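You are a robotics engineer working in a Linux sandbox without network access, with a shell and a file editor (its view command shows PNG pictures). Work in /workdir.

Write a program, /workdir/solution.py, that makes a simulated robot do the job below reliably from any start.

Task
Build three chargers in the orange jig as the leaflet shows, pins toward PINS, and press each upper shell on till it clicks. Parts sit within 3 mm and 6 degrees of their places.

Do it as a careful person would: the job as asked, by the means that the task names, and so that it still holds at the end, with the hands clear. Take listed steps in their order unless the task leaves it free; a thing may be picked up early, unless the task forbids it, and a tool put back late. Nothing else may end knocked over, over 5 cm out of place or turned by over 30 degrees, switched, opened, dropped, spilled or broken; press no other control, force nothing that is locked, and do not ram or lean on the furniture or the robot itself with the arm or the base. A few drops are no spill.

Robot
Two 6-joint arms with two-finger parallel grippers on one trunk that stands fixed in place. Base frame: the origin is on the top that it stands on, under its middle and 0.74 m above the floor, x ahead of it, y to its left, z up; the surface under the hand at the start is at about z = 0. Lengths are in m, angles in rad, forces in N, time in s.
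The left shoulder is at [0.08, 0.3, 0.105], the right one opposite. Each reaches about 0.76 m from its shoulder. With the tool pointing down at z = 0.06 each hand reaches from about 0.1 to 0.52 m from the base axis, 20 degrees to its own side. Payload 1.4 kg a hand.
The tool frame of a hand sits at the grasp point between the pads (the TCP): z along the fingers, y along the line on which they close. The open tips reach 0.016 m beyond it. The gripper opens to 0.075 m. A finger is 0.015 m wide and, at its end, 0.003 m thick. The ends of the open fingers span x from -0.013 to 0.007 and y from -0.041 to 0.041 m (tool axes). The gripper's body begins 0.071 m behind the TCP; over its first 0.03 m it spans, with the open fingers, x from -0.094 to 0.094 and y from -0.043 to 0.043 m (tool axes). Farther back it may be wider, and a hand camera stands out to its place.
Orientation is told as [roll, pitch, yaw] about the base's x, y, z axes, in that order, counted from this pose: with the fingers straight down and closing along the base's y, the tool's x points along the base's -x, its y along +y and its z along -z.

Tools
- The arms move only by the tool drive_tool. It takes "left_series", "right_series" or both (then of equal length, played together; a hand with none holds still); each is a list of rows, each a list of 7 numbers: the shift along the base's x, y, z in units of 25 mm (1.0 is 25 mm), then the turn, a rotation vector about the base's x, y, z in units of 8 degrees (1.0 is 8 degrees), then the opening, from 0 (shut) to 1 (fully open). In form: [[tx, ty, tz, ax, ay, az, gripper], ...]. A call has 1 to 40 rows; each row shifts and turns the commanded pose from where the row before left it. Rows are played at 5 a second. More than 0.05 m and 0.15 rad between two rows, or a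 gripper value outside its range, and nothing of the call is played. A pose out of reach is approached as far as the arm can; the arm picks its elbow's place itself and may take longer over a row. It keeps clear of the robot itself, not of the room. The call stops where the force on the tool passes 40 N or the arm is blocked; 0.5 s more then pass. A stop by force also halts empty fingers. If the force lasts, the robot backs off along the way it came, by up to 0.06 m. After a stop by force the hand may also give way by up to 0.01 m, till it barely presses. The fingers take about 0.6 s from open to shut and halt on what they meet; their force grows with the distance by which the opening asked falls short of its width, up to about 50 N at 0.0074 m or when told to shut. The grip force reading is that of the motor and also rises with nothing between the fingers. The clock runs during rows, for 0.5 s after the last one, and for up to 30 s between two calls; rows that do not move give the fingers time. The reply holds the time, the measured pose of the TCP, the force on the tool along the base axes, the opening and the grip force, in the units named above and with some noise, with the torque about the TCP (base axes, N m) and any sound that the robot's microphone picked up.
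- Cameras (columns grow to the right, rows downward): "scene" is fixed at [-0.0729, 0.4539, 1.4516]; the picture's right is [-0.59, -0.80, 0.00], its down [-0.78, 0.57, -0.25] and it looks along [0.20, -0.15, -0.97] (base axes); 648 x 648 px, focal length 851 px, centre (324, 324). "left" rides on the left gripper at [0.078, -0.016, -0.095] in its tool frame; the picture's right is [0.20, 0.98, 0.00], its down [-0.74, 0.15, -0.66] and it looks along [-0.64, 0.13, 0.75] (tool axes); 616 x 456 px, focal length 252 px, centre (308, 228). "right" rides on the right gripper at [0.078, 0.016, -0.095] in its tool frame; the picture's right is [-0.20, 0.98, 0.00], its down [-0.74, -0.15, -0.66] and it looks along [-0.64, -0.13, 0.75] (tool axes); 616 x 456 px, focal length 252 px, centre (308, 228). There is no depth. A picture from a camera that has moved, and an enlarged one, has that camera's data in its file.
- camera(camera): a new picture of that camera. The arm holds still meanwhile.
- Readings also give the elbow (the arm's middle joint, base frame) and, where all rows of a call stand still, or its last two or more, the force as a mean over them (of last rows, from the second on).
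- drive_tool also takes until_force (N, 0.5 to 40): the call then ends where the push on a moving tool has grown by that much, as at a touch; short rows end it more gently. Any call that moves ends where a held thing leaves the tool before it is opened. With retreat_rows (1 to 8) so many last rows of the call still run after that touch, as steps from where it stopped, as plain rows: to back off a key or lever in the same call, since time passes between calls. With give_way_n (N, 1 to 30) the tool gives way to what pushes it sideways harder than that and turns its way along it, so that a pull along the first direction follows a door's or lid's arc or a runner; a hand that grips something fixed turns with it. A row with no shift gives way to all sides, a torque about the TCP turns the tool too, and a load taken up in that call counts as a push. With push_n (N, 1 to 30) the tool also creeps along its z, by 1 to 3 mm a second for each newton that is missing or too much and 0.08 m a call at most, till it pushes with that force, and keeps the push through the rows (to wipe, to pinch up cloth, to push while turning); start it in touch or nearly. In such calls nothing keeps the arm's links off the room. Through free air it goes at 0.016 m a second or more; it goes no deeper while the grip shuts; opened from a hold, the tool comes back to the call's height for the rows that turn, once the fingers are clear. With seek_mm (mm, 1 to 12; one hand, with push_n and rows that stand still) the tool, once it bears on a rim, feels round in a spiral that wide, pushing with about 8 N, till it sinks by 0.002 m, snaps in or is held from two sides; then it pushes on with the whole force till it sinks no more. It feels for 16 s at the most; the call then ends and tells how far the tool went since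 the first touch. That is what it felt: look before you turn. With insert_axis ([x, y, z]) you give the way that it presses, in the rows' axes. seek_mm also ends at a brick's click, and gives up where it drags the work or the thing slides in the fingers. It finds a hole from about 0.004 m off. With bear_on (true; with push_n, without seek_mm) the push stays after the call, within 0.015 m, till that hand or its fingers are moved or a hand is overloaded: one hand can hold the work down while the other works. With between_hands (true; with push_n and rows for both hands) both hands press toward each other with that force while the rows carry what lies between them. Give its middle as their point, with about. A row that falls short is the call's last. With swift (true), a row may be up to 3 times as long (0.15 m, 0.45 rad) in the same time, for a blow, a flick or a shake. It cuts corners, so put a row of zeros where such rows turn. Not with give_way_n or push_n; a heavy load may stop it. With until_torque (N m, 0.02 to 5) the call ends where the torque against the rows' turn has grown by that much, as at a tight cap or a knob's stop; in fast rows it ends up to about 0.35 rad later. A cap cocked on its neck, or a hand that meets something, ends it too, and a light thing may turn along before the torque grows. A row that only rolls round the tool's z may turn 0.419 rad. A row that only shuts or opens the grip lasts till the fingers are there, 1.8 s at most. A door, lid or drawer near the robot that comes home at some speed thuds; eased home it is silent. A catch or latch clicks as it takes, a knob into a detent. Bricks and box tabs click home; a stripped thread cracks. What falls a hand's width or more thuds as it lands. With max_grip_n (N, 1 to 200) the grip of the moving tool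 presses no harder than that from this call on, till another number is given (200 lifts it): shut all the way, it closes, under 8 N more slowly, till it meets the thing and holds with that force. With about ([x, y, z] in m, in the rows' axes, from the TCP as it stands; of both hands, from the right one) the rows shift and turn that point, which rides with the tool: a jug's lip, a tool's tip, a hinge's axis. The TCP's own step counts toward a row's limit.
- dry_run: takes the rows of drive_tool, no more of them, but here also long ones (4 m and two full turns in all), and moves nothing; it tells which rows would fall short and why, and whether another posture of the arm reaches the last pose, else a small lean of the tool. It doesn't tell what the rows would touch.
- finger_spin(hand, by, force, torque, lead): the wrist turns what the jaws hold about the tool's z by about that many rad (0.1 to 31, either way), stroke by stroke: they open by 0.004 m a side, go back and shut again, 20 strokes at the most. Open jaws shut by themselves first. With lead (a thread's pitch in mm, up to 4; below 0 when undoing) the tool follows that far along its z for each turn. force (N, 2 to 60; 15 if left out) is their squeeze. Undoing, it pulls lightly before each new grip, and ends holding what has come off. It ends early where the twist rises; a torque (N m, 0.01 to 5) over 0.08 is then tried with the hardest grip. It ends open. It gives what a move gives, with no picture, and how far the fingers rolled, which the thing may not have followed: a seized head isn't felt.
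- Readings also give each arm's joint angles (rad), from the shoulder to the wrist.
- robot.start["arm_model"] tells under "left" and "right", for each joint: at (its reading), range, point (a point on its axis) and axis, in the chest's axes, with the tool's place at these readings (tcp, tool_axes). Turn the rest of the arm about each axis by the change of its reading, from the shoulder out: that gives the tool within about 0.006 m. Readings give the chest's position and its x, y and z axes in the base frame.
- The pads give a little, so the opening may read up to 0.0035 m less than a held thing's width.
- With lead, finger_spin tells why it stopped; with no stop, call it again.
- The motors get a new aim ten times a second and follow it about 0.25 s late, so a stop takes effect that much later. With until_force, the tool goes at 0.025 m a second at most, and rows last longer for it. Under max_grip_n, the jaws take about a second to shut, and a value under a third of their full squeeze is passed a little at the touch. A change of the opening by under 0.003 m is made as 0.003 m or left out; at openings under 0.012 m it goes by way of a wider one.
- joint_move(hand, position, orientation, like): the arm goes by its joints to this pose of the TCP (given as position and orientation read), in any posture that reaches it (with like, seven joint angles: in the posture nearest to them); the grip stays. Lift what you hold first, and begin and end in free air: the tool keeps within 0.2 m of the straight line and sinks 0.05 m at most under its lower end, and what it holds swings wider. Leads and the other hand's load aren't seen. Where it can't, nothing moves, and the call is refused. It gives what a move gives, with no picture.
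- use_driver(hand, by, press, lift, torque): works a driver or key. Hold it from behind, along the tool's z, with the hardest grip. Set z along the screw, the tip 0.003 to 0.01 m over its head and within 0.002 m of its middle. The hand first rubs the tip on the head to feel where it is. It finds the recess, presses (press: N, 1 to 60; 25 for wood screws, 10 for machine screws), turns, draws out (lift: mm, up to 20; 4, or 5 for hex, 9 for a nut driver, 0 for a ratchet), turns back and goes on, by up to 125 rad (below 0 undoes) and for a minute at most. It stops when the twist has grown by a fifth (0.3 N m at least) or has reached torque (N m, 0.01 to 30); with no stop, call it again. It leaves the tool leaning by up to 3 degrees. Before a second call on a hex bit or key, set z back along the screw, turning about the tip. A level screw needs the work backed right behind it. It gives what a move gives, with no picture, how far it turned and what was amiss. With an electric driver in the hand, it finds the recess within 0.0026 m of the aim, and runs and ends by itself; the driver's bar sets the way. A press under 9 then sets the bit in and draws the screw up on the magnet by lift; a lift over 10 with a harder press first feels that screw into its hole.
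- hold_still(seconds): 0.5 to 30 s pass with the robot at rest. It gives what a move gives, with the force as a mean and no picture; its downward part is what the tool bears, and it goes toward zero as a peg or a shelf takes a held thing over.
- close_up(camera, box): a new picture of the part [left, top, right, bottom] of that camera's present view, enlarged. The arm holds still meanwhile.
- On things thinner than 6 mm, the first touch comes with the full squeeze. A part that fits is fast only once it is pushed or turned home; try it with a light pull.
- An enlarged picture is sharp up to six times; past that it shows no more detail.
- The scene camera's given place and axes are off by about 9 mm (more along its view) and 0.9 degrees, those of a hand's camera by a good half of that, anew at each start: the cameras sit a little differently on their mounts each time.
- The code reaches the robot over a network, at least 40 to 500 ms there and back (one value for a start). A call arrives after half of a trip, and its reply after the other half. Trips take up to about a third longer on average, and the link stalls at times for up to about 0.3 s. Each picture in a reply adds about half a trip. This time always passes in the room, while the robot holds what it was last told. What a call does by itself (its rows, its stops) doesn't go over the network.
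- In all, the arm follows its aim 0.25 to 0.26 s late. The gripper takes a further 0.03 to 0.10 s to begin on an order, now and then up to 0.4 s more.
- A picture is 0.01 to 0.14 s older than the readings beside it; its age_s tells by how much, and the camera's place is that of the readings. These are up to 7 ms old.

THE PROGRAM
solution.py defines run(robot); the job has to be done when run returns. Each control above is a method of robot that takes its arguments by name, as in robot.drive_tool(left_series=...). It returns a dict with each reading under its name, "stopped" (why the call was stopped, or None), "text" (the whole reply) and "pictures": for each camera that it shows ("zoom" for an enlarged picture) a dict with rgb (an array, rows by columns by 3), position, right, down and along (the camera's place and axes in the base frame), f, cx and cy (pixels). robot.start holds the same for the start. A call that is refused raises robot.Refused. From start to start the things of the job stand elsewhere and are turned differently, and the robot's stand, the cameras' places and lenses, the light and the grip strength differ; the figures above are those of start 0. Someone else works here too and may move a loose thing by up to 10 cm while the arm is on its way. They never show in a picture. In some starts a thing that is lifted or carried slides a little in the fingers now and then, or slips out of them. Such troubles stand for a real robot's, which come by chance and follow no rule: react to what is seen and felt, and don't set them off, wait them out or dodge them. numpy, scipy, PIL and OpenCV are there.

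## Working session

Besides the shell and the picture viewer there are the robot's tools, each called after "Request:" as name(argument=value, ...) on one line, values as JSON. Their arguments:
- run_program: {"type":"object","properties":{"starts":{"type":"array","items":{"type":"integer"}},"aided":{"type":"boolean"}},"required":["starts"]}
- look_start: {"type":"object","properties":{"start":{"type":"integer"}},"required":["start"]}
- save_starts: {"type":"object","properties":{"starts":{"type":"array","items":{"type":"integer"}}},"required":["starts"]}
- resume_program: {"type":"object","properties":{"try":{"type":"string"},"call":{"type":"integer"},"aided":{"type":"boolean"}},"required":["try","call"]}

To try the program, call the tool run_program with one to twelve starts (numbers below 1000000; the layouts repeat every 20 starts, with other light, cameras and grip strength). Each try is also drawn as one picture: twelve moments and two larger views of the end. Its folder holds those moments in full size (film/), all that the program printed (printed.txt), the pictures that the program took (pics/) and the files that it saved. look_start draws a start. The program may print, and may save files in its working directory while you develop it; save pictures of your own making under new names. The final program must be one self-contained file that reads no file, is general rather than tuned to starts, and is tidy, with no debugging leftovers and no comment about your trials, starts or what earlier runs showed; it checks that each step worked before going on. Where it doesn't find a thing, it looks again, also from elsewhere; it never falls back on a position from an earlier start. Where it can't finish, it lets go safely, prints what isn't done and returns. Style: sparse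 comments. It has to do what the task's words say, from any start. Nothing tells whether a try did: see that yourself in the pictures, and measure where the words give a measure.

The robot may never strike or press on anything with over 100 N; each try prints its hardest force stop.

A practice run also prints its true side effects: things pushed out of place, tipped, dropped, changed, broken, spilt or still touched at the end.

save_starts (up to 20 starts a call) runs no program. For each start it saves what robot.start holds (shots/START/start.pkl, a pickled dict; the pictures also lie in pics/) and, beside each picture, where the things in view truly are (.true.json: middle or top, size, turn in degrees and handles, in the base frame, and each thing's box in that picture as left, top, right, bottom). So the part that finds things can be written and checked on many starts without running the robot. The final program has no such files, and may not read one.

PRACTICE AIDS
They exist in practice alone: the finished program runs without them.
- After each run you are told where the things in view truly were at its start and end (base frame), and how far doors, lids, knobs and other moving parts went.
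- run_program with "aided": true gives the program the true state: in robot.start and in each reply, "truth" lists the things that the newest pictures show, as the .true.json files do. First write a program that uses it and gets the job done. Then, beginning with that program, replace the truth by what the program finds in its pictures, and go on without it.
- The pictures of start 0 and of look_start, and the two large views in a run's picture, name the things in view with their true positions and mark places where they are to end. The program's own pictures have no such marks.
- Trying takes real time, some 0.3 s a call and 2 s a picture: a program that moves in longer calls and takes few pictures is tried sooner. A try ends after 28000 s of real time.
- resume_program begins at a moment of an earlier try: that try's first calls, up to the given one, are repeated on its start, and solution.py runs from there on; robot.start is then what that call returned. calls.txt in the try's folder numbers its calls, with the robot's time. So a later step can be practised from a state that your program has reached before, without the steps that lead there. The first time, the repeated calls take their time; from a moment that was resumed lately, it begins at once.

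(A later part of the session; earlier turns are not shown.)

```bash
cd /workdir; ls; cat build.sh; wc -l src/*.py dbg.py; cat src/a_geometry.py src/b_things.py
```

```text
build.sh
c10.py
c2.py
c3.py
c4.py
c5.py
c6.py
c7.py
c8.py
c9.py
c_jig.py
c_jig2.py
c_lo.py
c_small.py
calib.py
crop.py
dbg.py
dev.py
disc.py
held.py
kin.py
lib.py
mont.py
old
ov.py
p9.py
pics
probe_lib.py
res.py
res2.py
runs
shots
solution.py
spot.py
src
start0
tmp
vis.py
x1.py
x2.py
#!/bin/bash
cd /workdir; cat src/[a-e]_*.py > lib.py
if [ "$1" = final ]; then cp lib.py solution.py; else cat lib.py dbg.py $1 > solution.py; fi
python -m pyflakes lib.py 2>/dev/null; python -c "import lib"; wc -l lib.py
  135 src/a_geometry.py
  118 src/b_things.py
  224 src/c_vision.py
  247 src/d_arm.py
  417 src/e_job.py
   67 dbg.py
 1208 total
"""Builds three chargers in the jig, steering each part by the hand's camera.

Lengths are in mm and poses are 4 x 4 matrices. A part's frame has its origin under its middle and x toward PINS.
"""
import itertools
from dataclasses import dataclass

import cv2
import numpy as np
from scipy.optimize import linear_sum_assignment
from scipy.spatial import ConvexHull
from scipy.spatial.transform import Rotation as Rot


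class Trouble(Exception):
    """A step didn't work out."""


class Replan(Exception):
    """A part lies otherwise than was planned for."""


# ---------------------------------------------------------------- geometry

def pose(p=(0, 0, 0), turn=(0, 0, 0)):
    T = np.eye(4)
    T[:3, :3] = cv2.Rodrigues(np.array(turn, float))[0]
    T[:3, 3] = p
    return T


def flat(x, y, z, yaw=0):
    return pose((x, y, z), (0, 0, yaw))


def frame(metres, axes):
    return pose(np.array(metres) * 1000, Rot.from_matrix(np.transpose(axes)).as_rotvec())


def inv(T):
    M = np.eye(4)
    M[:3, :3] = T[:3, :3].T
    M[:3, 3] = -T[:3, :3].T @ T[:3, 3]
    return M


def put(T, pts):
    return np.asarray(pts, float) @ T[:3, :3].T + T[:3, 3]


def twist(T):
    return np.r_[T[:3, 3], Rot.from_matrix(T[:3, :3]).as_rotvec()]


def shift_between(A, B):
    """The shift and the turn, along the base's axes, that take A to B."""
    return np.r_[B[:3, 3] - A[:3, 3], twist(B @ inv(A))[3:]]


def raised(T, height):
    return flat(0, 0, height) @ T


def yaw_of(T):
    return float(np.arctan2(T[1, 0] - T[0, 1], T[0, 0] + T[1, 1]))


def apart(A, B):
    return float(np.linalg.norm((A - B)[:2, 3]))


def unit(v):
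    return v / (np.linalg.norm(v, axis=-1, keepdims=True) + 1e-12)


def box(xs, ys, zs):
    return list(itertools.product(xs, ys, zs))


def span(half, step):
    return step * np.arange(-(half // step), half // step + 1)


def slopes(f, size):
    """The derivatives of f at zero, one column for each of its numbers."""
    return np.column_stack([(f(1e-4 * d) - f(-1e-4 * d)) / 2e-4 for d in np.eye(size)])


class Solid:
    """A convex piece with its rough colours; `bevel` is how far its top and bottom edges are broken."""

    def __init__(self, pts, top, side=None, bevel=(0, 0), track=True):
        pts = np.array(pts, float)
        hull = ConvexHull(pts)
        self.pts = pts[hull.vertices]
        self.planes = hull.equations[np.unique(hull.equations.round(4) + 0.0, axis=0, return_index=True)[1]]
        up = np.clip(self.planes[:, 2:3], 0, 1)
        self.colours = up * np.array(top) + (1 - up) * np.array(side or top)
        on = np.abs(self.pts @ self.planes[:, :3].T + self.planes[:, 3]) < 0.01
        self.edges = []
        for a, b in itertools.combinations(range(len(self.planes)), 2):
            ends = self.pts[on[:, a] & on[:, b]]
            lean = self.planes[a, 2] + self.planes[b, 2]
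            if len(ends) == 2 and (lean > 0.9 if track == "top" else track):
                broken = bevel[0] if lean > 0.9 else bevel[1] if lean < -0.9 else 0
                self.edges.append(np.r_[ends[0], ends[1], self.planes[a, :3], self.planes[b, :3], broken])


class Shape:
    def __init__(self, solids):
        self.solids = solids
        self.pts = np.vstack([s.pts for s in solids])
        self.edges = np.array([e for s in solids for e in s.edges])
        self.centre = (self.pts.min(0) + self.pts.max(0)) / 2
        self.size = np.ptp(self.pts, axis=0)
        self.balls = np.array([np.r_[s.pts.mean(0), np.linalg.norm(s.pts - s.pts.mean(0), axis=1).max()]
                               for s in solids])

    def cast(self, eye, rays):
        """Depth and colour of what each unit ray hits first."""
        depth, colour = np.full(len(rays), np.inf), np.zeros((len(rays), 3))
        to = self.balls[:, :3] - eye
        near = (to ** 2).sum(1) - np.maximum(rays @ to.T, 0) ** 2 < self.balls[:, 3] ** 2
        for k in np.flatnonzero(near.any(0)):
            solid, i = self.solids[k], np.flatnonzero(near[:, k])
            slope = rays[i] @ solid.planes[:, :3].T
            slope[np.abs(slope) < 1e-9] = 1e-9
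            t = -(solid.planes[:, :3] @ eye + solid.planes[:, 3]) / slope
            enter = np.where(slope < 0, t, -np.inf)
            first = enter.max(1)
            hit = (first < np.where(slope > 0, t, np.inf).min(1)) & (first > 0) & (first < depth[i])
            depth[i[hit]], colour[i[hit]] = first[hit], solid.colours[enter.argmax(1)[hit]]
        return depth, colour


# ---------------------------------------------------------------- the things

GROUND, DARK, WHITE, GREY = (48, 78, 66), (45, 44, 43), (215, 215, 210), (125, 125, 122)
TRAY_FLOOR, JIG_TOP, BAYS = 4, 12, (78, 0, -78)
FINGERTIP = 16
FINGERS_DOWN = pose(turn=(0, np.pi, 0))


def ring(u, v, radius):
    return [(u + radius * np.cos(a), v + radius * np.sin(a)) for a in (np.arange(10) + 0.5) * np.pi / 5]


def upright(outline, heights):
    return [(x, y, z) for x, y in outline for z in heights]


def jig_shape():
    solids = [Solid(box((-72, 77.8), (-117.9, 117.9), (-JIG_TOP, 0)), (200, 100, 50), (120, 60, 30), (1, 1))]
    post = [(0, 0), (4, 0), (4, 15.8), (1.6, 15.8), (0, 12.8)]
    for bay, sx, sy in box(BAYS, (-1, 1), (-1, 1)):
        for pts in ([(sx * x, bay + sy * (23.5 + u), z) for u, z in post for x in (40, 60)],
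                    [(sx * (56 + u), bay + sy * y, z) for u, z in post for y in (16.5, 23.5)]):
            solids.append(Solid(pts, (40, 40, 42), (25, 25, 27)))
    return Shape(solids)


def lower_shape():
    wall, height = (WHITE, GREY, (0.2, 0.2)), (0, 10)
    solids = [Solid(box((-53.5, 53.5), (-21.3, 21.3), (0, 2)), GREY, track=False),
              Solid(box((-36, 36), (-16, 16), (2, 2.1)), (185, 185, 182), track=False)]
    for s in (-1, 1):
        solids += [Solid(box((-55.6, 55.6), (s * 21.3, s * 23.15), height), *wall),
                   Solid(box((s * 53.2, s * 55.6), (-21.3, 21.3), height), *wall),
                   Solid(box((40.3, 53.2), (s * 16.2, s * 21.3), height), WHITE, GREY, track="top"),
                   Solid(box((-53.2, -40.3), (s * 10, s * 21.3), height), WHITE, GREY, track="top"),
                   Solid(box((s * 38.8, s * 40.3), (-21.3, 21.3), (0, 7.8)), WHITE, GREY, track=False)]
    return Shape(solids)


def board_shape():
    blue, metal = (40, 110, 210), (165, 170, 185)
    cans = [(-31.15, 9.75, 15, 3.45, (30, 120, 105)), (26.6, -2.35, 17.6, 3.3, (60, 50, 65)),
            (20.4, -12.85, 17.8, 3.3, (60, 50, 65))]
    marked = [(box((-38, 38), (-20, 20), (0, 1.6)), (205, 190, 125), (90, 85, 50)),
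              (box((-15.3, -0.65), (-11.25, 5.05), (14.8, 15.8)), DARK),
              (box((-12.9, -2.5), (-8.4, 2.3), (15.8, 16)), (240, 230, 110)),
              (box((12.6, 18.8), (-4.75, 4.75), (1.6, 4.9)), DARK),
              (box((-10, -3.6), (11.6, 16.3), (1.6, 4.9)), DARK)]
    marked += [(upright(ring(x, y, 1.03 * r), (z - 0.05, z)), metal) for x, y, z, r, _ in cans]
    plain = [(box((-16.3, 0), (-12, 5.8), (1.6, 14.8)), (110, 110, 55)), (box((-20, 4), (-10.7, 4.7), (1.6, 4)), DARK),
             (box((-11, 2.5), (-17.3, -14.5), (1.6, 9.5)), blue), (box((-32.5, -26.5), (-1, 2), (1.6, 9)), blue),
             (upright(ring(15.1, 9.7, 2.3), (1.6, 10.7)), (60, 70, 80))]
    plain += [(upright(ring(x, y, r + 1.4), (1.6, z - 0.05)), colour) for x, y, z, r, colour in cans]
    return Shape([Solid(*piece, track="top") for piece in marked] + [Solid(*piece, track=False) for piece in plain])


def pin_shape():
    solids = [Solid(box((-5.8, 5.8), (-16, 16), (0, 20)), (125, 125, 132), (80, 78, 78), (0.5, 1.2))]
    for s in (-1, 1):
        solids += [Solid(box((-4, 2.07), (s * 7.43, s * 11.54), (20, 20.2)), (130, 95, 30)),
                   Solid([(x, y, z) for y, z in ring(s * 9.5, 12, 1.7) for x in (5.8, 24.5)], (135, 135, 135))]
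    return Shape(solids)


def port_shape():
    return Shape([Solid(box((-5.8, 5.8), (-9, 9), (0, 19.9)), (55, 105, 185), (28, 58, 120), (0.5, 1.2)),
                  Solid(box((-8.3, -5.8), (-6.94, 6.94), (7.9, 13.5)), (130, 135, 150), (20, 20, 20), track=False),
                  Solid(box((-8.35, -8), (-5.8, 5.8), (9.7, 13.5)), (135, 135, 135), track=False)])


def shield_shape():
    legs = [Solid(box((-12, 12), (s * 19.3, s * 20), (0, 16.3)), GROUND, track=False) for s in (-1, 1)]
    return Shape([Solid(box((-12, 12), (-20, 20), (16.3, 17)), (160, 160, 160))] + legs)


def upper_shape():
    arrow = upright([(-43, 0), (-32.3, 8.9), (-32.3, -8.9)], (17, 17.05))
    return Shape([Solid(box((-55.55, 55.55), (-23.05, 23.05), (0, 17)), WHITE, GREY, (0.3, 0)),
                  Solid(arrow, (50, 95, 195), track="top")])


def finger_shape(opening):
    levels = [(FINGERTIP, (7, -4.8), (0, 2.95)), (-9, (6.5, -26.5), (0.5, 7.4)), (-48, (6.8, -59.4), (3.2, 22.9))]
    solids = [Solid(box((-60, 12), (-opening / 2 - 28, opening / 2 + 28), (-100, -48)), DARK, track=False)]
    for s in (-1, 1):
        cuts = [box(xs, [s * (opening / 2 + y) for y in ys], [z]) for z, xs, ys in levels]
        solids += [Solid(cuts[0] + cuts[1], DARK), Solid(cuts[1] + cuts[2], DARK)]
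    return Shape(solids)


@dataclass(eq=False)
class Kind:
    name: str
    shape: Shape
    seat: tuple     # its origin in the lower shell's frame
    entry: float    # how far over its seat it first meets its guides
    tips: tuple     # where the fingertips go
    width: float
    unlike: float   # how much a picture of it may differ from its rough colours
    tint: tuple = (1, 0, 0)


LOWER = Kind("lower shell", lower_shape(), (0, 0, 0), 15.8, (0, 0, 2), 46.3, 0.26)
BOARD = Kind("board", board_shape(), (0, 0, 3.5), 6.5, (-7, -3, 11.6), 17.8, 0.34)
PIN = Kind("pin block", pin_shape(), (46.6, 0, 2), 8, (-1, 0, 10), 32, 0.21)
PORT = Kind("port block", port_shape(), (-46.6, 0, 2), 8, (-1, 0, 10), 18, 0.28, (-0.5, -0.5, 1))
SHIELD = Kind("heat shield", shield_shape(), (-7.2, 0, 5), 5, (0, 0, 7.5), 40, 0.17)
UPPER = Kind("upper shell", upper_shape(), (0, 0, 10.7), 11.5, (0, 0, 3), 46.1, 0.2)
STEPS = (LOWER, BOARD, PIN, PORT, SHIELD, UPPER)


@dataclass(eq=False)
class Thing:
    shape: Shape
    at: np.ndarray
    kind: Kind = None
```

```bash
cd /workdir; cat src/c_vision.py
```

```text
# ---------------------------------------------------------------- vision

def tone(rgb):
    return np.log(np.maximum(rgb, 0) + 20.0)


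def greenish(rgb):
    return (rgb[..., 1] > 1.35 * rgb[..., 0] + 3) & (rgb[..., 1] > 1.15 * rgb[..., 2])


@dataclass
class Fit:
    at: np.ndarray
    doubt: np.ndarray   # covariance of a shift and turn in the thing's own frame
    share: float        # of the expected edge points, how many were found
    count: int

    @property
    def evidence(self):
        return (self.share - 0.5) * self.count


class View:
    """A picture, the camera's pose, and the things that are expected in it."""

    def __init__(self, raw, camera=None, things=()):
        self.smooth = cv2.GaussianBlur(np.asarray(raw["rgb"], np.float32), (0, 0), 0.7)
        self.f = raw["f"]
        self.centre = np.array([raw["cx"], raw["cy"]]) - 0.5
        self.size = np.array(self.smooth.shape[1::-1])
        self.told = frame(raw["position"], [raw["right"], raw["down"], raw["along"]])
        self.camera = self.told if camera is None else camera
        self.things = list(things)
        self.gradients = {}

    def project(self, pts):
        pts = put(inv(self.camera), pts)
        return self.f * pts[..., :2] / np.maximum(pts[..., 2:], 1e-3) + self.centre

    def rays(self, uv):
        rays = np.concatenate([(uv - self.centre) / self.f, np.ones(uv.shape[:-1] + (1,))], -1)
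        return unit(rays) @ self.camera[:3, :3].T

    def onto(self, uv, height):
        """Where pixels lie on a level plane."""
        rays, eye = self.rays(uv), self.camera[:3, 3]
        return eye + rays * (height - eye[2]) / np.minimum(rays[..., 2:], -0.05)

    def scale(self, at):
        return self.f / np.linalg.norm((at - self.camera)[:3, 3])

    def inside(self, uv, margin=0):
        return ((uv >= margin) & (uv <= self.size - 1 - margin)).all(-1)

    def sample(self, uv):
        return cv2.remap(self.smooth, uv.astype(np.float32), None, cv2.INTER_LINEAR, borderMode=cv2.BORDER_REPLICATE)

    def colours(self, pts):
        """The colours at points, and which of them are in the picture."""
        uv = self.project(pts)
        return self.sample(uv.reshape(-1, uv.shape[-2], 2)).reshape(pts.shape), self.inside(uv)

    def trace(self, things, uv):
        """Depth, colour and the number of the thing that each pixel should show."""
        rays = self.rays(uv)
        depth, owner = np.full(len(rays), 1e4), np.full(len(rays), -1)
        colour = np.tile(np.array(GROUND, float), (len(rays), 1))
        for k, thing in enumerate(things):
            d, c = thing.shape.cast(put(inv(thing.at), self.camera[:3, 3]), rays @ thing.at[:3, :3])
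            hit = d < depth
            depth[hit], colour[hit], owner[hit] = d[hit], c[hit], k
        return depth, colour, owner

    def unlikeness(self, thing, at):
        """How much the picture differs from a thing's colours at a pose; more than one if it is mostly hidden."""
        uv = self.project(put(at, thing.shape.pts))
        blur = 1.3 * self.scale(at) * 40 / np.ptp(uv, axis=0)
        uv = np.dstack(np.meshgrid(*np.linspace(uv.min(0), uv.max(0), 40).T))
        whole = self.trace([Thing(thing.shape, at)], uv.reshape(-1, 2))[2] == 0
        _, colour, owner = self.trace(self.with_thing(thing, at), uv.reshape(-1, 2))
        seen = self.inside(uv) & (owner == 0).reshape(40, 40)
        if seen.sum() <= 0.4 * whole.sum():
            return 2
        soft = lambda rgb: cv2.GaussianBlur(rgb * seen[..., None], (0, 0), blur[0], sigmaY=blur[1])[seen]
        weight = soft(np.ones((40, 40, 3)))
        error = tone(soft(self.sample(uv)) / weight) - tone(soft(colour.reshape(40, 40, 3)) / weight)
        red, green, blue = error.mean(0)
        return np.linalg.norm([error.std(0).mean(), 0.25 * (green + 0.2), 0.2 * (red - blue)])

    def with_thing(self, thing, at):
        return [Thing(thing.shape, at)] + [t for t in self.things if t is not thing]

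    def edge_points(self, shape, at, gap):
        """Points along the edges that face the camera, their normals in the picture, and their edges' numbers."""
        eye = put(inv(at), self.camera[:3, 3])
        a, b, n1, n2, bevel = np.split(shape.edges, [3, 6, 9, 12], axis=1)
        f1, f2 = ((eye - a) * n1).sum(1), ((eye - a) * n2).sum(1)
        reach = np.linalg.norm(np.cross(unit(b - a), eye - a), axis=1)
        ahead = inv(self.camera) @ at
        seen = (np.maximum(f1, f2) > 0) & (put(ahead, a)[:, 2] > 10) & (put(ahead, b)[:, 2] > 10)
        # A broken edge shows at its outer line against the background, else at its lower line.
        inward = np.where(np.minimum(f1, f2) > 0.05 * reach, n1[:, 2] > n2[:, 2], np.abs(f1) > np.abs(f2))
        shift = -bevel * np.where(inward[:, None], n1, n2)
        a, b = (a + shift)[seen], (b + shift)[seen]
        along = self.project(put(at, b)) - self.project(put(at, a))
        count = ((np.linalg.norm(along, axis=1) - 2) // gap).clip(0, 150).astype(int)
        edge = np.repeat(np.arange(len(a)), count)
        t = (np.arange(len(edge)) - np.repeat(np.cumsum(count) - count, count) + 0.7) / (count[edge] + 0.4)
        pts = a[edge] + t[:, None] * (b - a)[edge]
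        keep = self.inside(self.project(put(at, pts)), 4)
        return pts[keep], unit(along[edge])[keep] @ [[0, 1], [-1, 0]], edge[keep]

    def edges(self, thing, at, gap=None):
        """The edge points of a thing that would show at this pose, with the step in tone across each."""
        gap = gap or np.clip(thing.shape.size.max() * self.scale(at) / 10, 3, 6)
        pts, normal, edge = self.edge_points(thing.shape, at, gap)
        uv, far = self.project(put(at, pts)), np.linalg.norm(put(at, pts) - self.camera[:3, 3], axis=1)
        aside = 1.2 + 0.5 * self.f / far[:, None]
        sides = np.vstack([uv - aside * normal, uv + aside * normal])
        depth, colour, owner = self.trace(self.with_thing(thing, at), sides)
        depth, colour, owner = depth.reshape(2, -1), colour.reshape(2, -1, 3), owner.reshape(2, -1)
        slack = 1.5 + 4 * aside[:, 0] * far / self.f
        mine = ((owner == 0) & (np.abs(depth - far) < slack)).any(0) & (depth.min(0) > far - slack)
        step = tone(colour[1]) - tone(colour[0])
        keep = mine & (np.linalg.norm(step, axis=1) > 0.3)
        return pts[keep], normal[keep], step[keep], edge[keep]

    def hits(self, uv, normal, step, reach):
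        """The offsets along each normal at which the expected step peaks, and their quality from 0 to 1."""
        offsets = np.arange(-reach - 1.5, reach + 1.6, 0.5)
        line = uv[:, None] + offsets[:, None] * normal[:, None]
        along = (normal @ [[0, 1], [-1, 0]])[:, None]
        colour = sum(self.sample(line + s * along) for s in (-2.2, -0.7, 0.7, 2.2)) / 4
        before, after = colour[:, :-4], colour[:, 4:]
        change, way = (after - before) / ((before + after) / 2 + 20), unit(step)[:, None]
        strength = (change * way).sum(2)
        strength = np.minimum(strength, 2 * strength - 0.5 * np.linalg.norm(change, axis=2))
        slope = ((after - before) * way).sum(2)
        left, mid, right = slope[:, :-2], slope[:, 1:-1], slope[:, 2:]
        peak = (mid > left) & (mid >= right) & (mid > 3)
        quality = np.where(peak, strength[:, 1:-1] / (0.12 + 0.2 * np.linalg.norm(step, axis=1)[:, None]), 0).clip(0)
        at = offsets[3:-3] + 0.25 * (left - right) / np.where(peak, left - 2 * mid + right, -1)
        best = np.argsort(-quality, axis=1)[:, :3]
        quality = np.take_along_axis(quality, best, 1)
        quality = quality / np.maximum(quality[:, :1], 1)
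        return np.take_along_axis(at, best, 1), np.where(quality > 0.15, quality, 0)

    def fit(self, thing, at, slack, reaches=(7, 4, 2)):
        """Moves a thing from `at` till its edges lie on those pictured; `slack` is its doubt in each of six ways."""
        x, prior = np.zeros(6), np.diag(1 / np.square(slack))
        for reach in reaches:
            T = at @ pose(x[:3], x[3:])
            pts, normal, step, edge = self.edges(thing, T)
            if len(pts) < 6:
                return Fit(at, np.linalg.inv(prior), 0, 0)
            offsets, quality = self.hits(self.project(put(T, pts)), normal, step, reach)
            J = slopes(lambda d: (self.project(put(T @ pose(d[:3], d[3:]), pts)) * normal).sum(1), 6)
            # The errors along one edge are alike, so a long edge counts for less than its points.
            worth = np.minimum(1, (4 / np.bincount(edge)[edge]) ** 0.5)
            for blur in np.geomspace(0.6 * reach, max(0.6, 0.2 * reach), 7):
                like = quality * np.exp(-0.5 * (offsets / blur) ** 2)
                miss = (like * offsets).sum(1) / (like.sum(1) + 1e-9)
                weight = worth * like.sum(1) / (like.sum(1) + 0.15) / blur ** 2
                H = prior + J.T @ (J * weight[:, None])
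                change = np.linalg.solve(H, J.T @ (weight * miss) - prior @ x)
                x, offsets = x + change, offsets - (J @ change)[:, None]
        found = np.minimum(1, 2 * (quality * (np.abs(offsets) < 1.2)).max(1))
        return Fit(at @ pose(x[:3], x[3:]), np.linalg.inv(H), float(found.mean()), len(pts))

    def scores(self, thing, at, poses, blur):
        """How well the edges that show at one pose fit the picture under each of many poses near it."""
        if blur not in self.gradients:
            soft = tone(cv2.GaussianBlur(self.smooth, (0, 0), blur))
            self.gradients[blur] = np.dstack([cv2.Sobel(soft, cv2.CV_32F, *d) for d in ((1, 0), (0, 1))]) * blur / 3
        pts, normal, step, _ = self.edges(thing, at, gap=3 * blur)
        size = np.linalg.norm(step, axis=1, keepdims=True)
        probe = (normal[:, :, None] * unit(step)[:, None]).reshape(-1, 6) / (0.12 + 0.2 * size)
        scores = []
        for some in np.array_split(poses, len(poses) // 1000 + 1):
            uv = self.project(pts @ some[:, :3, :3].transpose(0, 2, 1) + some[:, None, :3, 3])
            ok = self.inside(uv)
            column, row = np.rint(uv * ok[..., None]).astype(int).transpose(2, 0, 1)
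            seen = np.einsum("nkc,kc->nk", self.gradients[blur][row, column], probe.astype(np.float32))
            scores.append((np.tanh(seen) * ok).sum(1) / (len(pts) + 5))
        return np.concatenate(scores)

    def best_fit(self, thing, groups, slack, blur, most=3):
        """Fits a thing from the likeliest of many poses, which come in groups of similar ones."""
        ranked = []
        for poses in groups:
            scores = self.scores(thing, poses[len(poses) // 2], poses, blur)
            ranked.append((scores.max(), poses[scores.argmax()]))
        ranked.sort(key=lambda entry: -entry[0])
        fits = [self.fit(thing, at, slack, (2.5 * blur, 4, 2)) for _, at in ranked[:most]]
        return max(fits, key=lambda fit: fit.evidence)

    def search(self, thing, at, slack, spread, headings=(0,)):
        """Finds a thing that lies within `spread` of a pose and within 15 degrees of one of the headings."""
        blur = float(np.clip(round(2 * self.scale(at)) / 2, 1, 4))
        step = 1.5 * blur / self.scale(at)
        shifts = np.array([flat(x, y, 0) for x, y, _ in box(span(spread, step), span(spread, step), [0])]) - np.eye(4)
        turns = span(0.27, min(0.13, 3 * step / thing.shape.size.max()))
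        groups = [np.concatenate([at @ flat(0, 0, 0, h + turn) + shifts for turn in turns]) for h in headings]
        return self.best_fit(thing, groups, slack, blur, most=4)

    def patches(self, kind):
        """Poses of the patches that stand out in a kind's tint and have about its size."""
        bright = tone(self.smooth) @ np.array(kind.tint, np.float32)
        length, breadth, height = kind.shape.size
        eye, found = self.camera[:3, 3], []
        for level in np.linspace(np.median(bright), bright.max(), 12)[1:-1]:
            for outline in cv2.findContours((bright > level).astype(np.uint8), cv2.RETR_LIST, cv2.CHAIN_APPROX_SIMPLE)[0]:
                if cv2.contourArea(outline) < 20:
                    continue
                pts = self.onto(outline[:, 0].astype(float), TRAY_FLOOR + 0.6 * height)
                (x, y), sides, _ = cv2.minAreaRect(pts[:, :2].astype(np.float32))
                slant = np.hypot(x - eye[0], y - eye[1]) / eye[2]
                extra = np.sort(sides) - np.sort([length, breadth])
                fits = (extra < 8 + height * slant).all() and max(sides) > 0.8 * max(length, breadth) and extra[0] > -22
                if fits and slant < 1.8 and all(apart(flat(x, y, 0), other) > 5 for other in found):
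                    found.append(flat(x, y, TRAY_FLOOR))
        return found
```

```bash
cd /workdir; cat src/d_arm.py; cat dbg.py
```

```text
# ---------------------------------------------------------------- the arms

class Chain:
    """An arm's kinematics, from the model that the robot gives at the start."""

    JOINTS = [0, 1, 3, 4, 5, 6]

    def __init__(self, model, chest):
        self.rest = np.array(model["at"])[self.JOINTS]
        self.low, self.high = np.array(model["range"])[self.JOINTS].T
        self.points = put(chest, np.array(model["point"])[self.JOINTS] * 1000)
        self.axes = unit(np.array(model["axis"])[self.JOINTS]) @ chest[:3, :3].T
        self.tool = chest @ frame(model["tcp"], model["tool_axes"])

    def forward(self, q):
        """The tool's pose, and how each joint shifts and turns it."""
        T, spots = np.eye(4), []
        for point, axis, angle in zip(self.points, self.axes, q - self.rest):
            spots.append((put(T, point), T[:3, :3] @ axis))
            step = pose(turn=axis * angle)
            step[:3, 3] = point - step[:3, :3] @ point
            T = T @ step
        T = T @ self.tool
        points, axes = np.array(spots).transpose(1, 0, 2)
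        return T, np.vstack([np.cross(axes, T[:3, 3] - points).T, axes.T])

    def solve(self, goal, q):
        """Joint angles for a tool pose, and by how much they miss it."""
        weight = np.array([1, 1, 1, 200, 200, 200])
        for _ in range(25):
            T, J = self.forward(q)
            miss = shift_between(T, goal) * weight
            if np.linalg.norm(miss) < 0.01:
                break
            J = J * weight[:, None]
            step = np.linalg.solve(J.T @ J + 30 * np.eye(6), J.T @ miss)
            q = np.clip(q + step / max(1, 2.5 * np.abs(step).max()), self.low, self.high)
        return q, np.linalg.norm(miss)


class Arm:
    """Moves a hand to true poses, learning how its readings err and how its joints trail their aim."""

    # Errors of the readings: the base's shift, the tool's shift, the joints' offsets, the joints' play.
    DOUBT = np.r_[12, 12, 1.5, 2, 2, 2, 0.025, 0.015, 0.02, 0.04, 0.04, 0.04, 0.003, 0.002, 0.002, 0.003, 0.003, 0.003]
    FRICTION = np.array([4, 11, 7, 5, 6, 6]) / 1000
    SCATTER = np.array([1.3, 2.8, 3.2, 2.8, 2, 2]) / 1000
    TRAVEL, SQUEEZE = 80, 20

    def __init__(self, robot, name):
        self.robot, self.name = robot, name
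        start = robot.start
        self.chain = Chain(start["arm_model"][name], frame(start["chest position"], start["chest axes"]))
        self.base = self.chain.points[0] * [1, 1, 0]
        self.error, self.doubt = np.zeros(18), np.diag(self.DOUBT ** 2)
        self.sag, self.friction = np.zeros(6), self.FRICTION.copy()
        self.q = self.q_seen = self.chain.rest
        self.held, self.grip, self.clicked = None, None, False
        self.take(start)
        self.aim, self.opening = self.q, min(self.width, 75)
        self.mount = inv(self.read) @ View(start["pictures"][name]).told

    def take(self, reply):
        self.reply = reply
        turn = Rot.from_euler("xyz", reply[self.name + "_orientation"]).as_rotvec()
        self.read = pose(np.array(reply[self.name + "_position"]) * 1000, turn) @ FINGERS_DOWN
        self.q = self.chain.solve(self.read, np.array(reply[self.name + "_joint angles"])[Chain.JOINTS])[0]
        self.width = reply[self.name + "_width"] * 1000
        self.clicked |= any(line.startswith("heard") and ("snap" in line or "click" in line)
                            for line in reply.get("text", "").splitlines())
        if self.held:
            self.held.at = self.tool() @ self.grip

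    def tool(self, change=0):
        e = self.error + change
        return pose(e[:3]) @ self.chain.forward(self.q + e[6:12] + e[12:])[0] @ pose(e[3:6])

    def joints_for(self, goal, near=None):
        e = self.error
        if near is None:
            near = np.array([-self.bearing(goal), 0.5, 1.3, 1.3, np.pi / 2, 0])
        q, miss = self.chain.solve(pose(-e[:3]) @ goal @ pose(-e[3:6]), near + e[6:12] + e[12:])
        return q - e[6:12] - e[12:], miss

    def bearing(self, T):
        return np.arctan2(T[1, 3] - self.base[1], T[0, 3] - self.base[0])

    def reaches(self, goal):
        """Whether the hand gets to a pose with some room to spare, and to travel height over it."""
        outward = np.array([np.cos(self.bearing(goal)), np.sin(self.bearing(goal)), 0])
        for T in (pose(15 * outward) @ goal, pose(-15 * outward) @ goal, raised(goal, self.TRAVEL - goal[2, 3])):
            q, miss = self.joints_for(T)
            if miss > 0.5 or (np.minimum(q - self.chain.low, self.chain.high - q) < 0.06).any():
                return False
        return True

    def learn(self, thing_at, fit, ways=slice(6)):
        """Corrects the readings by a thing of known pose that was fitted from the present camera pose."""
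        in_tool = inv(self.tool()) @ fit.at
        miss = lambda change: twist(inv(self.tool(change) @ in_tool) @ thing_at)[ways]
        noise = (fit.doubt + np.diag([0.1, 0.1, 0.1, 0.001, 0.001, 0.001]) ** 2)[ways, ways]
        change = np.zeros(18)
        for _ in range(2):
            H = slopes(lambda d: miss(change + d), 18)
            gain = self.doubt @ H.T @ np.linalg.inv(H @ self.doubt @ H.T + noise)
            change = gain @ (H @ change - miss(change))
        self.error, self.doubt = self.error + change, self.doubt - gain @ H @ self.doubt

    def picture(self, focus=None):
        """A view through the hand's camera, enlarged on the points given."""
        kept = np.r_[np.ones(12), 0.8 * np.exp(-np.abs(self.q - self.q_seen).max() / 0.2) * np.ones(6)]
        self.error, self.q_seen = kept * self.error, self.q
        self.doubt = self.doubt * np.outer(kept, kept) + np.diag((1.0002 - kept ** 2) * self.DOUBT ** 2)
        if focus is None:
            raw = self.robot.camera(camera=self.name)["pictures"][self.name]
        else:
            whole = View(self.robot.start["pictures"][self.name], self.tool() @ self.mount)
            uv = whole.project(focus)
            half = whole.size / 2 * np.clip(((np.ptp(uv, axis=0) + 30) / whole.size).max(), 0.4, 1)
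            middle = np.clip((uv.min(0) + uv.max(0)) / 2, half, whole.size - half)
            corners = [int(round(v)) for v in np.r_[middle - half, middle + half]]
            raw = self.robot.close_up(camera=self.name, box=corners)["pictures"]["zoom"]
        return View(raw, self.tool() @ self.mount, [Thing(finger_shape(self.width), self.tool())])

    def calibrate(self):
        """Finds how the camera sits on the hand from the outline of the fingers; tells whether they showed well."""
        for opening, shift in ((75, 6), (30, 1), (75, 0.5)):
            self.open(opening)
            view = self.picture(put(self.tool(), box((7, -20), (-48, 48), (FINGERTIP, -25))))
            fingers = view.things[0]
            steps = span(2.5 * shift, 1.5)
            shifts = box(steps, steps, [0])
            groups = [np.array([pose(view.camera[:3, :3] @ np.add(s, (0, 0, z))) @ fingers.at for s in shifts])
                      for z in span(2 * shift, 3)]
            fit = view.best_fit(fingers, groups, [shift] * 3 + [0.004] * 3, blur=3)
            if fit.share < 0.65:
                return False
            self.mount = inv(fit.at) @ view.camera
        return True

    def play(self, path, opening=None, **options):
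        """Drives the aim through joint angles, a row each, and then sets the fingers."""
        rows, last = [], self.chain.forward(self.aim)[0]
        for q in path:
            T = self.chain.forward(q)[0]
            step = shift_between(last, T)
            parts = int(max(np.linalg.norm(step[:3]) / 45, np.linalg.norm(step[3:]) / 0.14)) + 1
            rows += [[*(step[:3] / 25 / parts), *(np.degrees(step[3:]) / 8 / parts), self.opening / 75]] * parts
            last = T
        self.aim, self.opening = path[-1], self.opening if opening is None else opening
        rows.append([0] * 6 + [self.opening / 75])
        for first in range(0, len(rows), 40):
            series = {self.name + "_series": np.array(rows[first:first + 40]).tolist()}
            self.take(self.robot.drive_tool(**series, **options))
            if self.reply["stopped"] or "out of reach" in self.reply["text"]:
                self.aim = self.q
                raise Trouble(f"the {self.name} arm was stopped ({self.reply['stopped'] or 'out of reach'})")

    def reach_for(self, q, joints=True, via=(), free=True):
        """Moves the chosen joints to q, aiming beyond it by their friction."""
        start = self.q
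        way = np.sign(q - (via[-1] if len(via) else start)) * joints
        aim = np.where(joints, q + self.sag + way * self.friction, start + self.sag)
        self.play([v + self.sag for v in via] + [aim])
        if free:
            short = np.clip((q - self.q) * joints, -0.015, 0.015)
            self.sag = np.clip(self.sag + 0.3 * short, -0.012, 0.012)
            self.friction = np.clip(self.friction + 0.1 * way * short, 0.4 * self.FRICTION, 2.5 * self.FRICTION)

    def line(self, goal, speed, start=None):
        """Joint angles on the way to a pose, swinging round the arm's base; `speed` is in mm a row."""
        q = self.q if start is None else start
        ends = [self.chain.forward(j)[0] for j in (q, self.joints_for(goal)[0])]
        bearings = [self.bearing(T) for T in ends]
        A, B = [flat(0, 0, 0, -b) @ pose(-self.base) @ T for b, T in zip(bearings, ends)]
        step, swing = shift_between(A, B), bearings[1] - bearings[0]
        yaws = [yaw_of(T @ FINGERS_DOWN) for T in (A, B)]
        lean = twist(inv(flat(0, 0, 0, -yaws[0]) @ A) @ flat(0, 0, 0, -yaws[1]) @ B)[3:]
        length = np.linalg.norm(np.r_[step[:3], swing * max(A[0, 3], B[0, 3]), 250 * np.diff(yaws), 250 * lean])
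        path = []
        for t in np.linspace(0, 1, int(1.3 * length / speed) + 2)[1:]:
            t = t - 0.6 * np.sin(2 * np.pi * t) / (2 * np.pi)
            T = flat(0, 0, 0, t * (yaws[1] - yaws[0])) @ A @ pose(turn=t * lean)
            T[:3, 3] = A[:3, 3] + t * step[:3]
            q = self.chain.solve(flat(*self.base, bearings[0] + t * swing) @ T, q)[0]
            path.append(q)
        return path

    def go(self, goal, speed=6, free=True):
        path = self.line(goal, speed)
        self.reach_for(path[-1], via=path[:-1], free=free)

    def travel(self, goal):
        """Goes up to travel height, across, and down to the goal."""
        path = [self.q]
        if self.tool()[2, 3] < self.TRAVEL - 5:
            path += self.line(raised(self.tool(), self.TRAVEL - self.tool()[2, 3]), 14)
        path += self.line(raised(goal, max(0, self.TRAVEL - goal[2, 3])), 28, path[-1])
        if goal[2, 3] < self.TRAVEL:
            path += self.line(goal, 12, path[-1])
        self.reach_for(path[-1], via=path[1:-1])

    def miss(self, goal, point):
        return shift_between(self.tool() @ point, goal @ point)

    def nudge(self, goal, point, weights, free=True):
        """A small step toward a pose, by those joints that promise the least error at `point` of the tool."""
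        if np.linalg.norm(self.miss(goal, point) * [1, 1, 1, 100, 100, 100]) > 20:
            return self.go(goal, free=free)
        T, J = self.chain.forward(self.q)
        J[:3] += np.cross(J[3:].T, T[:3, :3] @ point[:3, 3]).T
        J, miss = J * np.array(weights)[:, None], self.miss(goal, point) * weights
        options = []
        for joints in np.array(list(itertools.product((False, True), repeat=6)))[1:]:
            step = np.linalg.lstsq(J * joints, miss, rcond=None)[0]
            scatter = np.square(J * joints * self.SCATTER).sum()
            options.append((np.square(J @ step - miss).sum() + scatter, step, joints))
        _, step, joints = min(options, key=lambda option: option[0])
        self.reach_for(self.q + step, joints, free=free)

    def settle(self, goal, point, weights, tries=6):
        """Nudges till the weighted error is under one."""
        for _ in range(tries):
            if np.linalg.norm(self.miss(goal, point) * weights) < 1:
                break
            self.nudge(goal, point, weights)

    def press(self, forces):
        """Pushes with the shut fingers, harder each time till it clicks, and lifts them off."""
        drive = lambda rows, **options: self.take(self.robot.drive_tool(**{self.name + "_series": rows}, **options))
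        top = self.tool()[2, 3]
        for force in forces:
            drive([[0] * 7] * 10, push_n=force)
            if self.clicked or self.reply["stopped"]:
                break
        # The push leaves the aim well below the hand, by a depth that isn't told.
        for _ in range(8):
            drive([[0, 0, 0.3, 0, 0, 0, 0]] * 3)
            if self.tool()[2, 3] > top + 5:
                break
        self.aim = self.q + self.sag - self.friction * np.sign(self.q - self.joints_for(raised(self.tool(), 10))[0])

    def open(self, opening):
        if abs(opening - self.opening) > 1:
            self.play([self.q + self.sag], opening, max_grip_n=self.SQUEEZE)




# ---- development hooks
import pickle as _pk, time as _time, sys as _sys, traceback as _tb
np.set_printoptions(precision=2, suppress=True, linewidth=200)
_LOG = open("log.txt", "w"); _T0 = _time.time(); _REC = dict(calls=[], fits=[]); _N = [0]
def _log(*a): print(f"{_N[0]:4d} {_time.time()-_T0:6.0f}", *a, file=_LOG, flush=True)
_K = np.array([1, 1, 1, 1e3, 1e3, 1e3])
def _f(v): return " ".join(f"{x:.1f}" if i < 3 else f"{x:.0f}" for i, x in enumerate(np.asarray(v) * _K))
class _Robot:
    def __init__(s, r):
        s.r, s.start, s.Refused = r, r.start, r.Refused
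        _REC["start"] = {k: v for k, v in r.start.items()}
    def __getattr__(s, name):
        def call(**kw):
            rep = getattr(s.r, name)(**kw); _N[0] += 1
            rec = dict(rep); rec["pictures"] = {k: {a: b for a, b in p.items() if a != "rgb"} for k, p in rep.get("pictures", {}).items()}
            _REC["calls"].append((name, kw, rec))
            for p in rep.get("pictures", {}).values(): p["n"] = _N[0]
            ex = [l for l in rep["text"].split("\n") if l and not l.startswith(("left_", "right_", "chest", "time_s")) and "joints allow" not in l]
            if ex and name not in ("camera", "close_up"): _log("  TEXT", ex, rep["stopped"])
            return rep
        return call
def _wrap(cls, name, after=None, before=None):
    f = getattr(cls, name)
    def g(self, *a, **k):
        if before: before(self, *a, **k)
        r = f(self, *a, **k)
        if after: after(self, r, *a, **k)
        return r
    setattr(cls, name, g)
def _name(t): return t.kind.name if t.kind else "jig" if len(t.shape.solids) > 20 else "fingers"
_depth = [0]
def _vinit(s, r, raw, *a, **k): s.n = raw.get("n", 0)
_wrap(View, "__init__", _vinit)
def _rec(s, thing, fit, how):
    _REC["fits"].append(dict(n=s.n, name=_name(thing), at=fit.at, was=thing.at, share=fit.share, count=fit.count, camera=s.camera, how=how,
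        things=[(_name(t), t.at) for t in s.things if t is not thing], width=2 * (s.things[0].shape.pts[:, 1].max() - 28) if s.things else 0))
    _log(f"    {how} #{s.n} {_name(thing)} {fit.share:.2f}/{fit.count} at {fit.at[:3,3]} d {_f(twist(inv(thing.at) @ fit.at))}")
def _b(s, *a, **k): _depth[0] += 1
def _a(s, r, thing, *a, **k):
    _depth[0] -= 1
    if s.f > 300 or r.share > 0.65 or not thing.kind: _rec(s, thing, r, "best")
_wrap(View, "best_fit", _a, _b)
_wrap(View, "fit", lambda s, r, thing, *a, **k: _depth[0] or _rec(s, thing, r, "fit"))
def _rf(s, r, q, joints=True, via=(), free=True):
    _log(f"   {s.name[0]} move{len(via)} {''.join(str(int(j)) for j in np.ones(6)*joints)} at {s.tool()[:3,3].round(1)} miss {_f(shift_between(s.read, s.chain.forward(q)[0]))} | dq {((q-s.q)*1e3).round()} sag {(s.sag*1e3).round()} F {s.reply[s.name+'_force']} w {s.width:.1f}")
_wrap(Arm, "reach_for", _rf)
_wrap(Arm, "open", lambda s, r, o: _log(f"   {s.name[0]} open {o} -> {s.width:.1f} {s.reply[s.name+'_gripper_force']}"))
_wrap(Arm, "calibrate", lambda s, r: _log("mount", _f(twist(s.mount))))
for _m in ("pick", "insert", "set_down", "release", "stock", "stopover", "find_jig", "close", "recover"):
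    if hasattr(Station, _m):
        _wrap(Station, _m, before=lambda s, *a, _m=_m, **k: _log(_m.upper(), *[getattr(x, "name", None) or (_name(x) + str(x.at[:3, 3]) if isinstance(x, Thing) else x if isinstance(x, int) else "") for x in a]))
_wrap(Station, "sight_bay", lambda s, r, arm, bay, part: _log(f"  bay {bay} {part.kind.name} off {_f(twist(inv(s.seat(part.kind, bay)) @ part.at))}" + (f" grip {_f(twist(inv(hold(part.kind, 0, 0)  ) @ inv(arm.grip)))}" if arm.held else "")))
_wrap(Station, "seated", lambda s, r, part, bay, *a: _log(f"  SEATED {r} {_f(twist(inv(s.seat(part.kind, bay)) @ part.at))}"))
_wrap(View, "unlikeness", lambda s, r, thing, at: s.f > 300 and _log(f"      unlike #{s.n} {thing.kind.name} {r:.2f} yaw {yaw_of(at):.2f}"))
_wrap(Station, "spot", lambda s, r, view: _log("SPOT", [(p.kind.name[:3], *p.at[:3, 3].round().astype(int).tolist()) for p in s.loose]))
_wrap(Arm, "press", lambda s, r, f: _log("PRESSED", s.clicked, s.tool()[:3, 3]))
_run = run
_print = print
def print(*a, **k):
    if "file" not in k: _log("PRINT", *a)
    _print(*a, **k)
def run(robot):
    try: _run(_Robot(robot))
    except BaseException: _log(_tb.format_exc()); raise
    finally: _pk.dump(_REC, open("rec.pkl", "wb")); _print(f"real {_time.time()-_T0:.0f} s, cpu {_time.process_time():.0f} s")
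```

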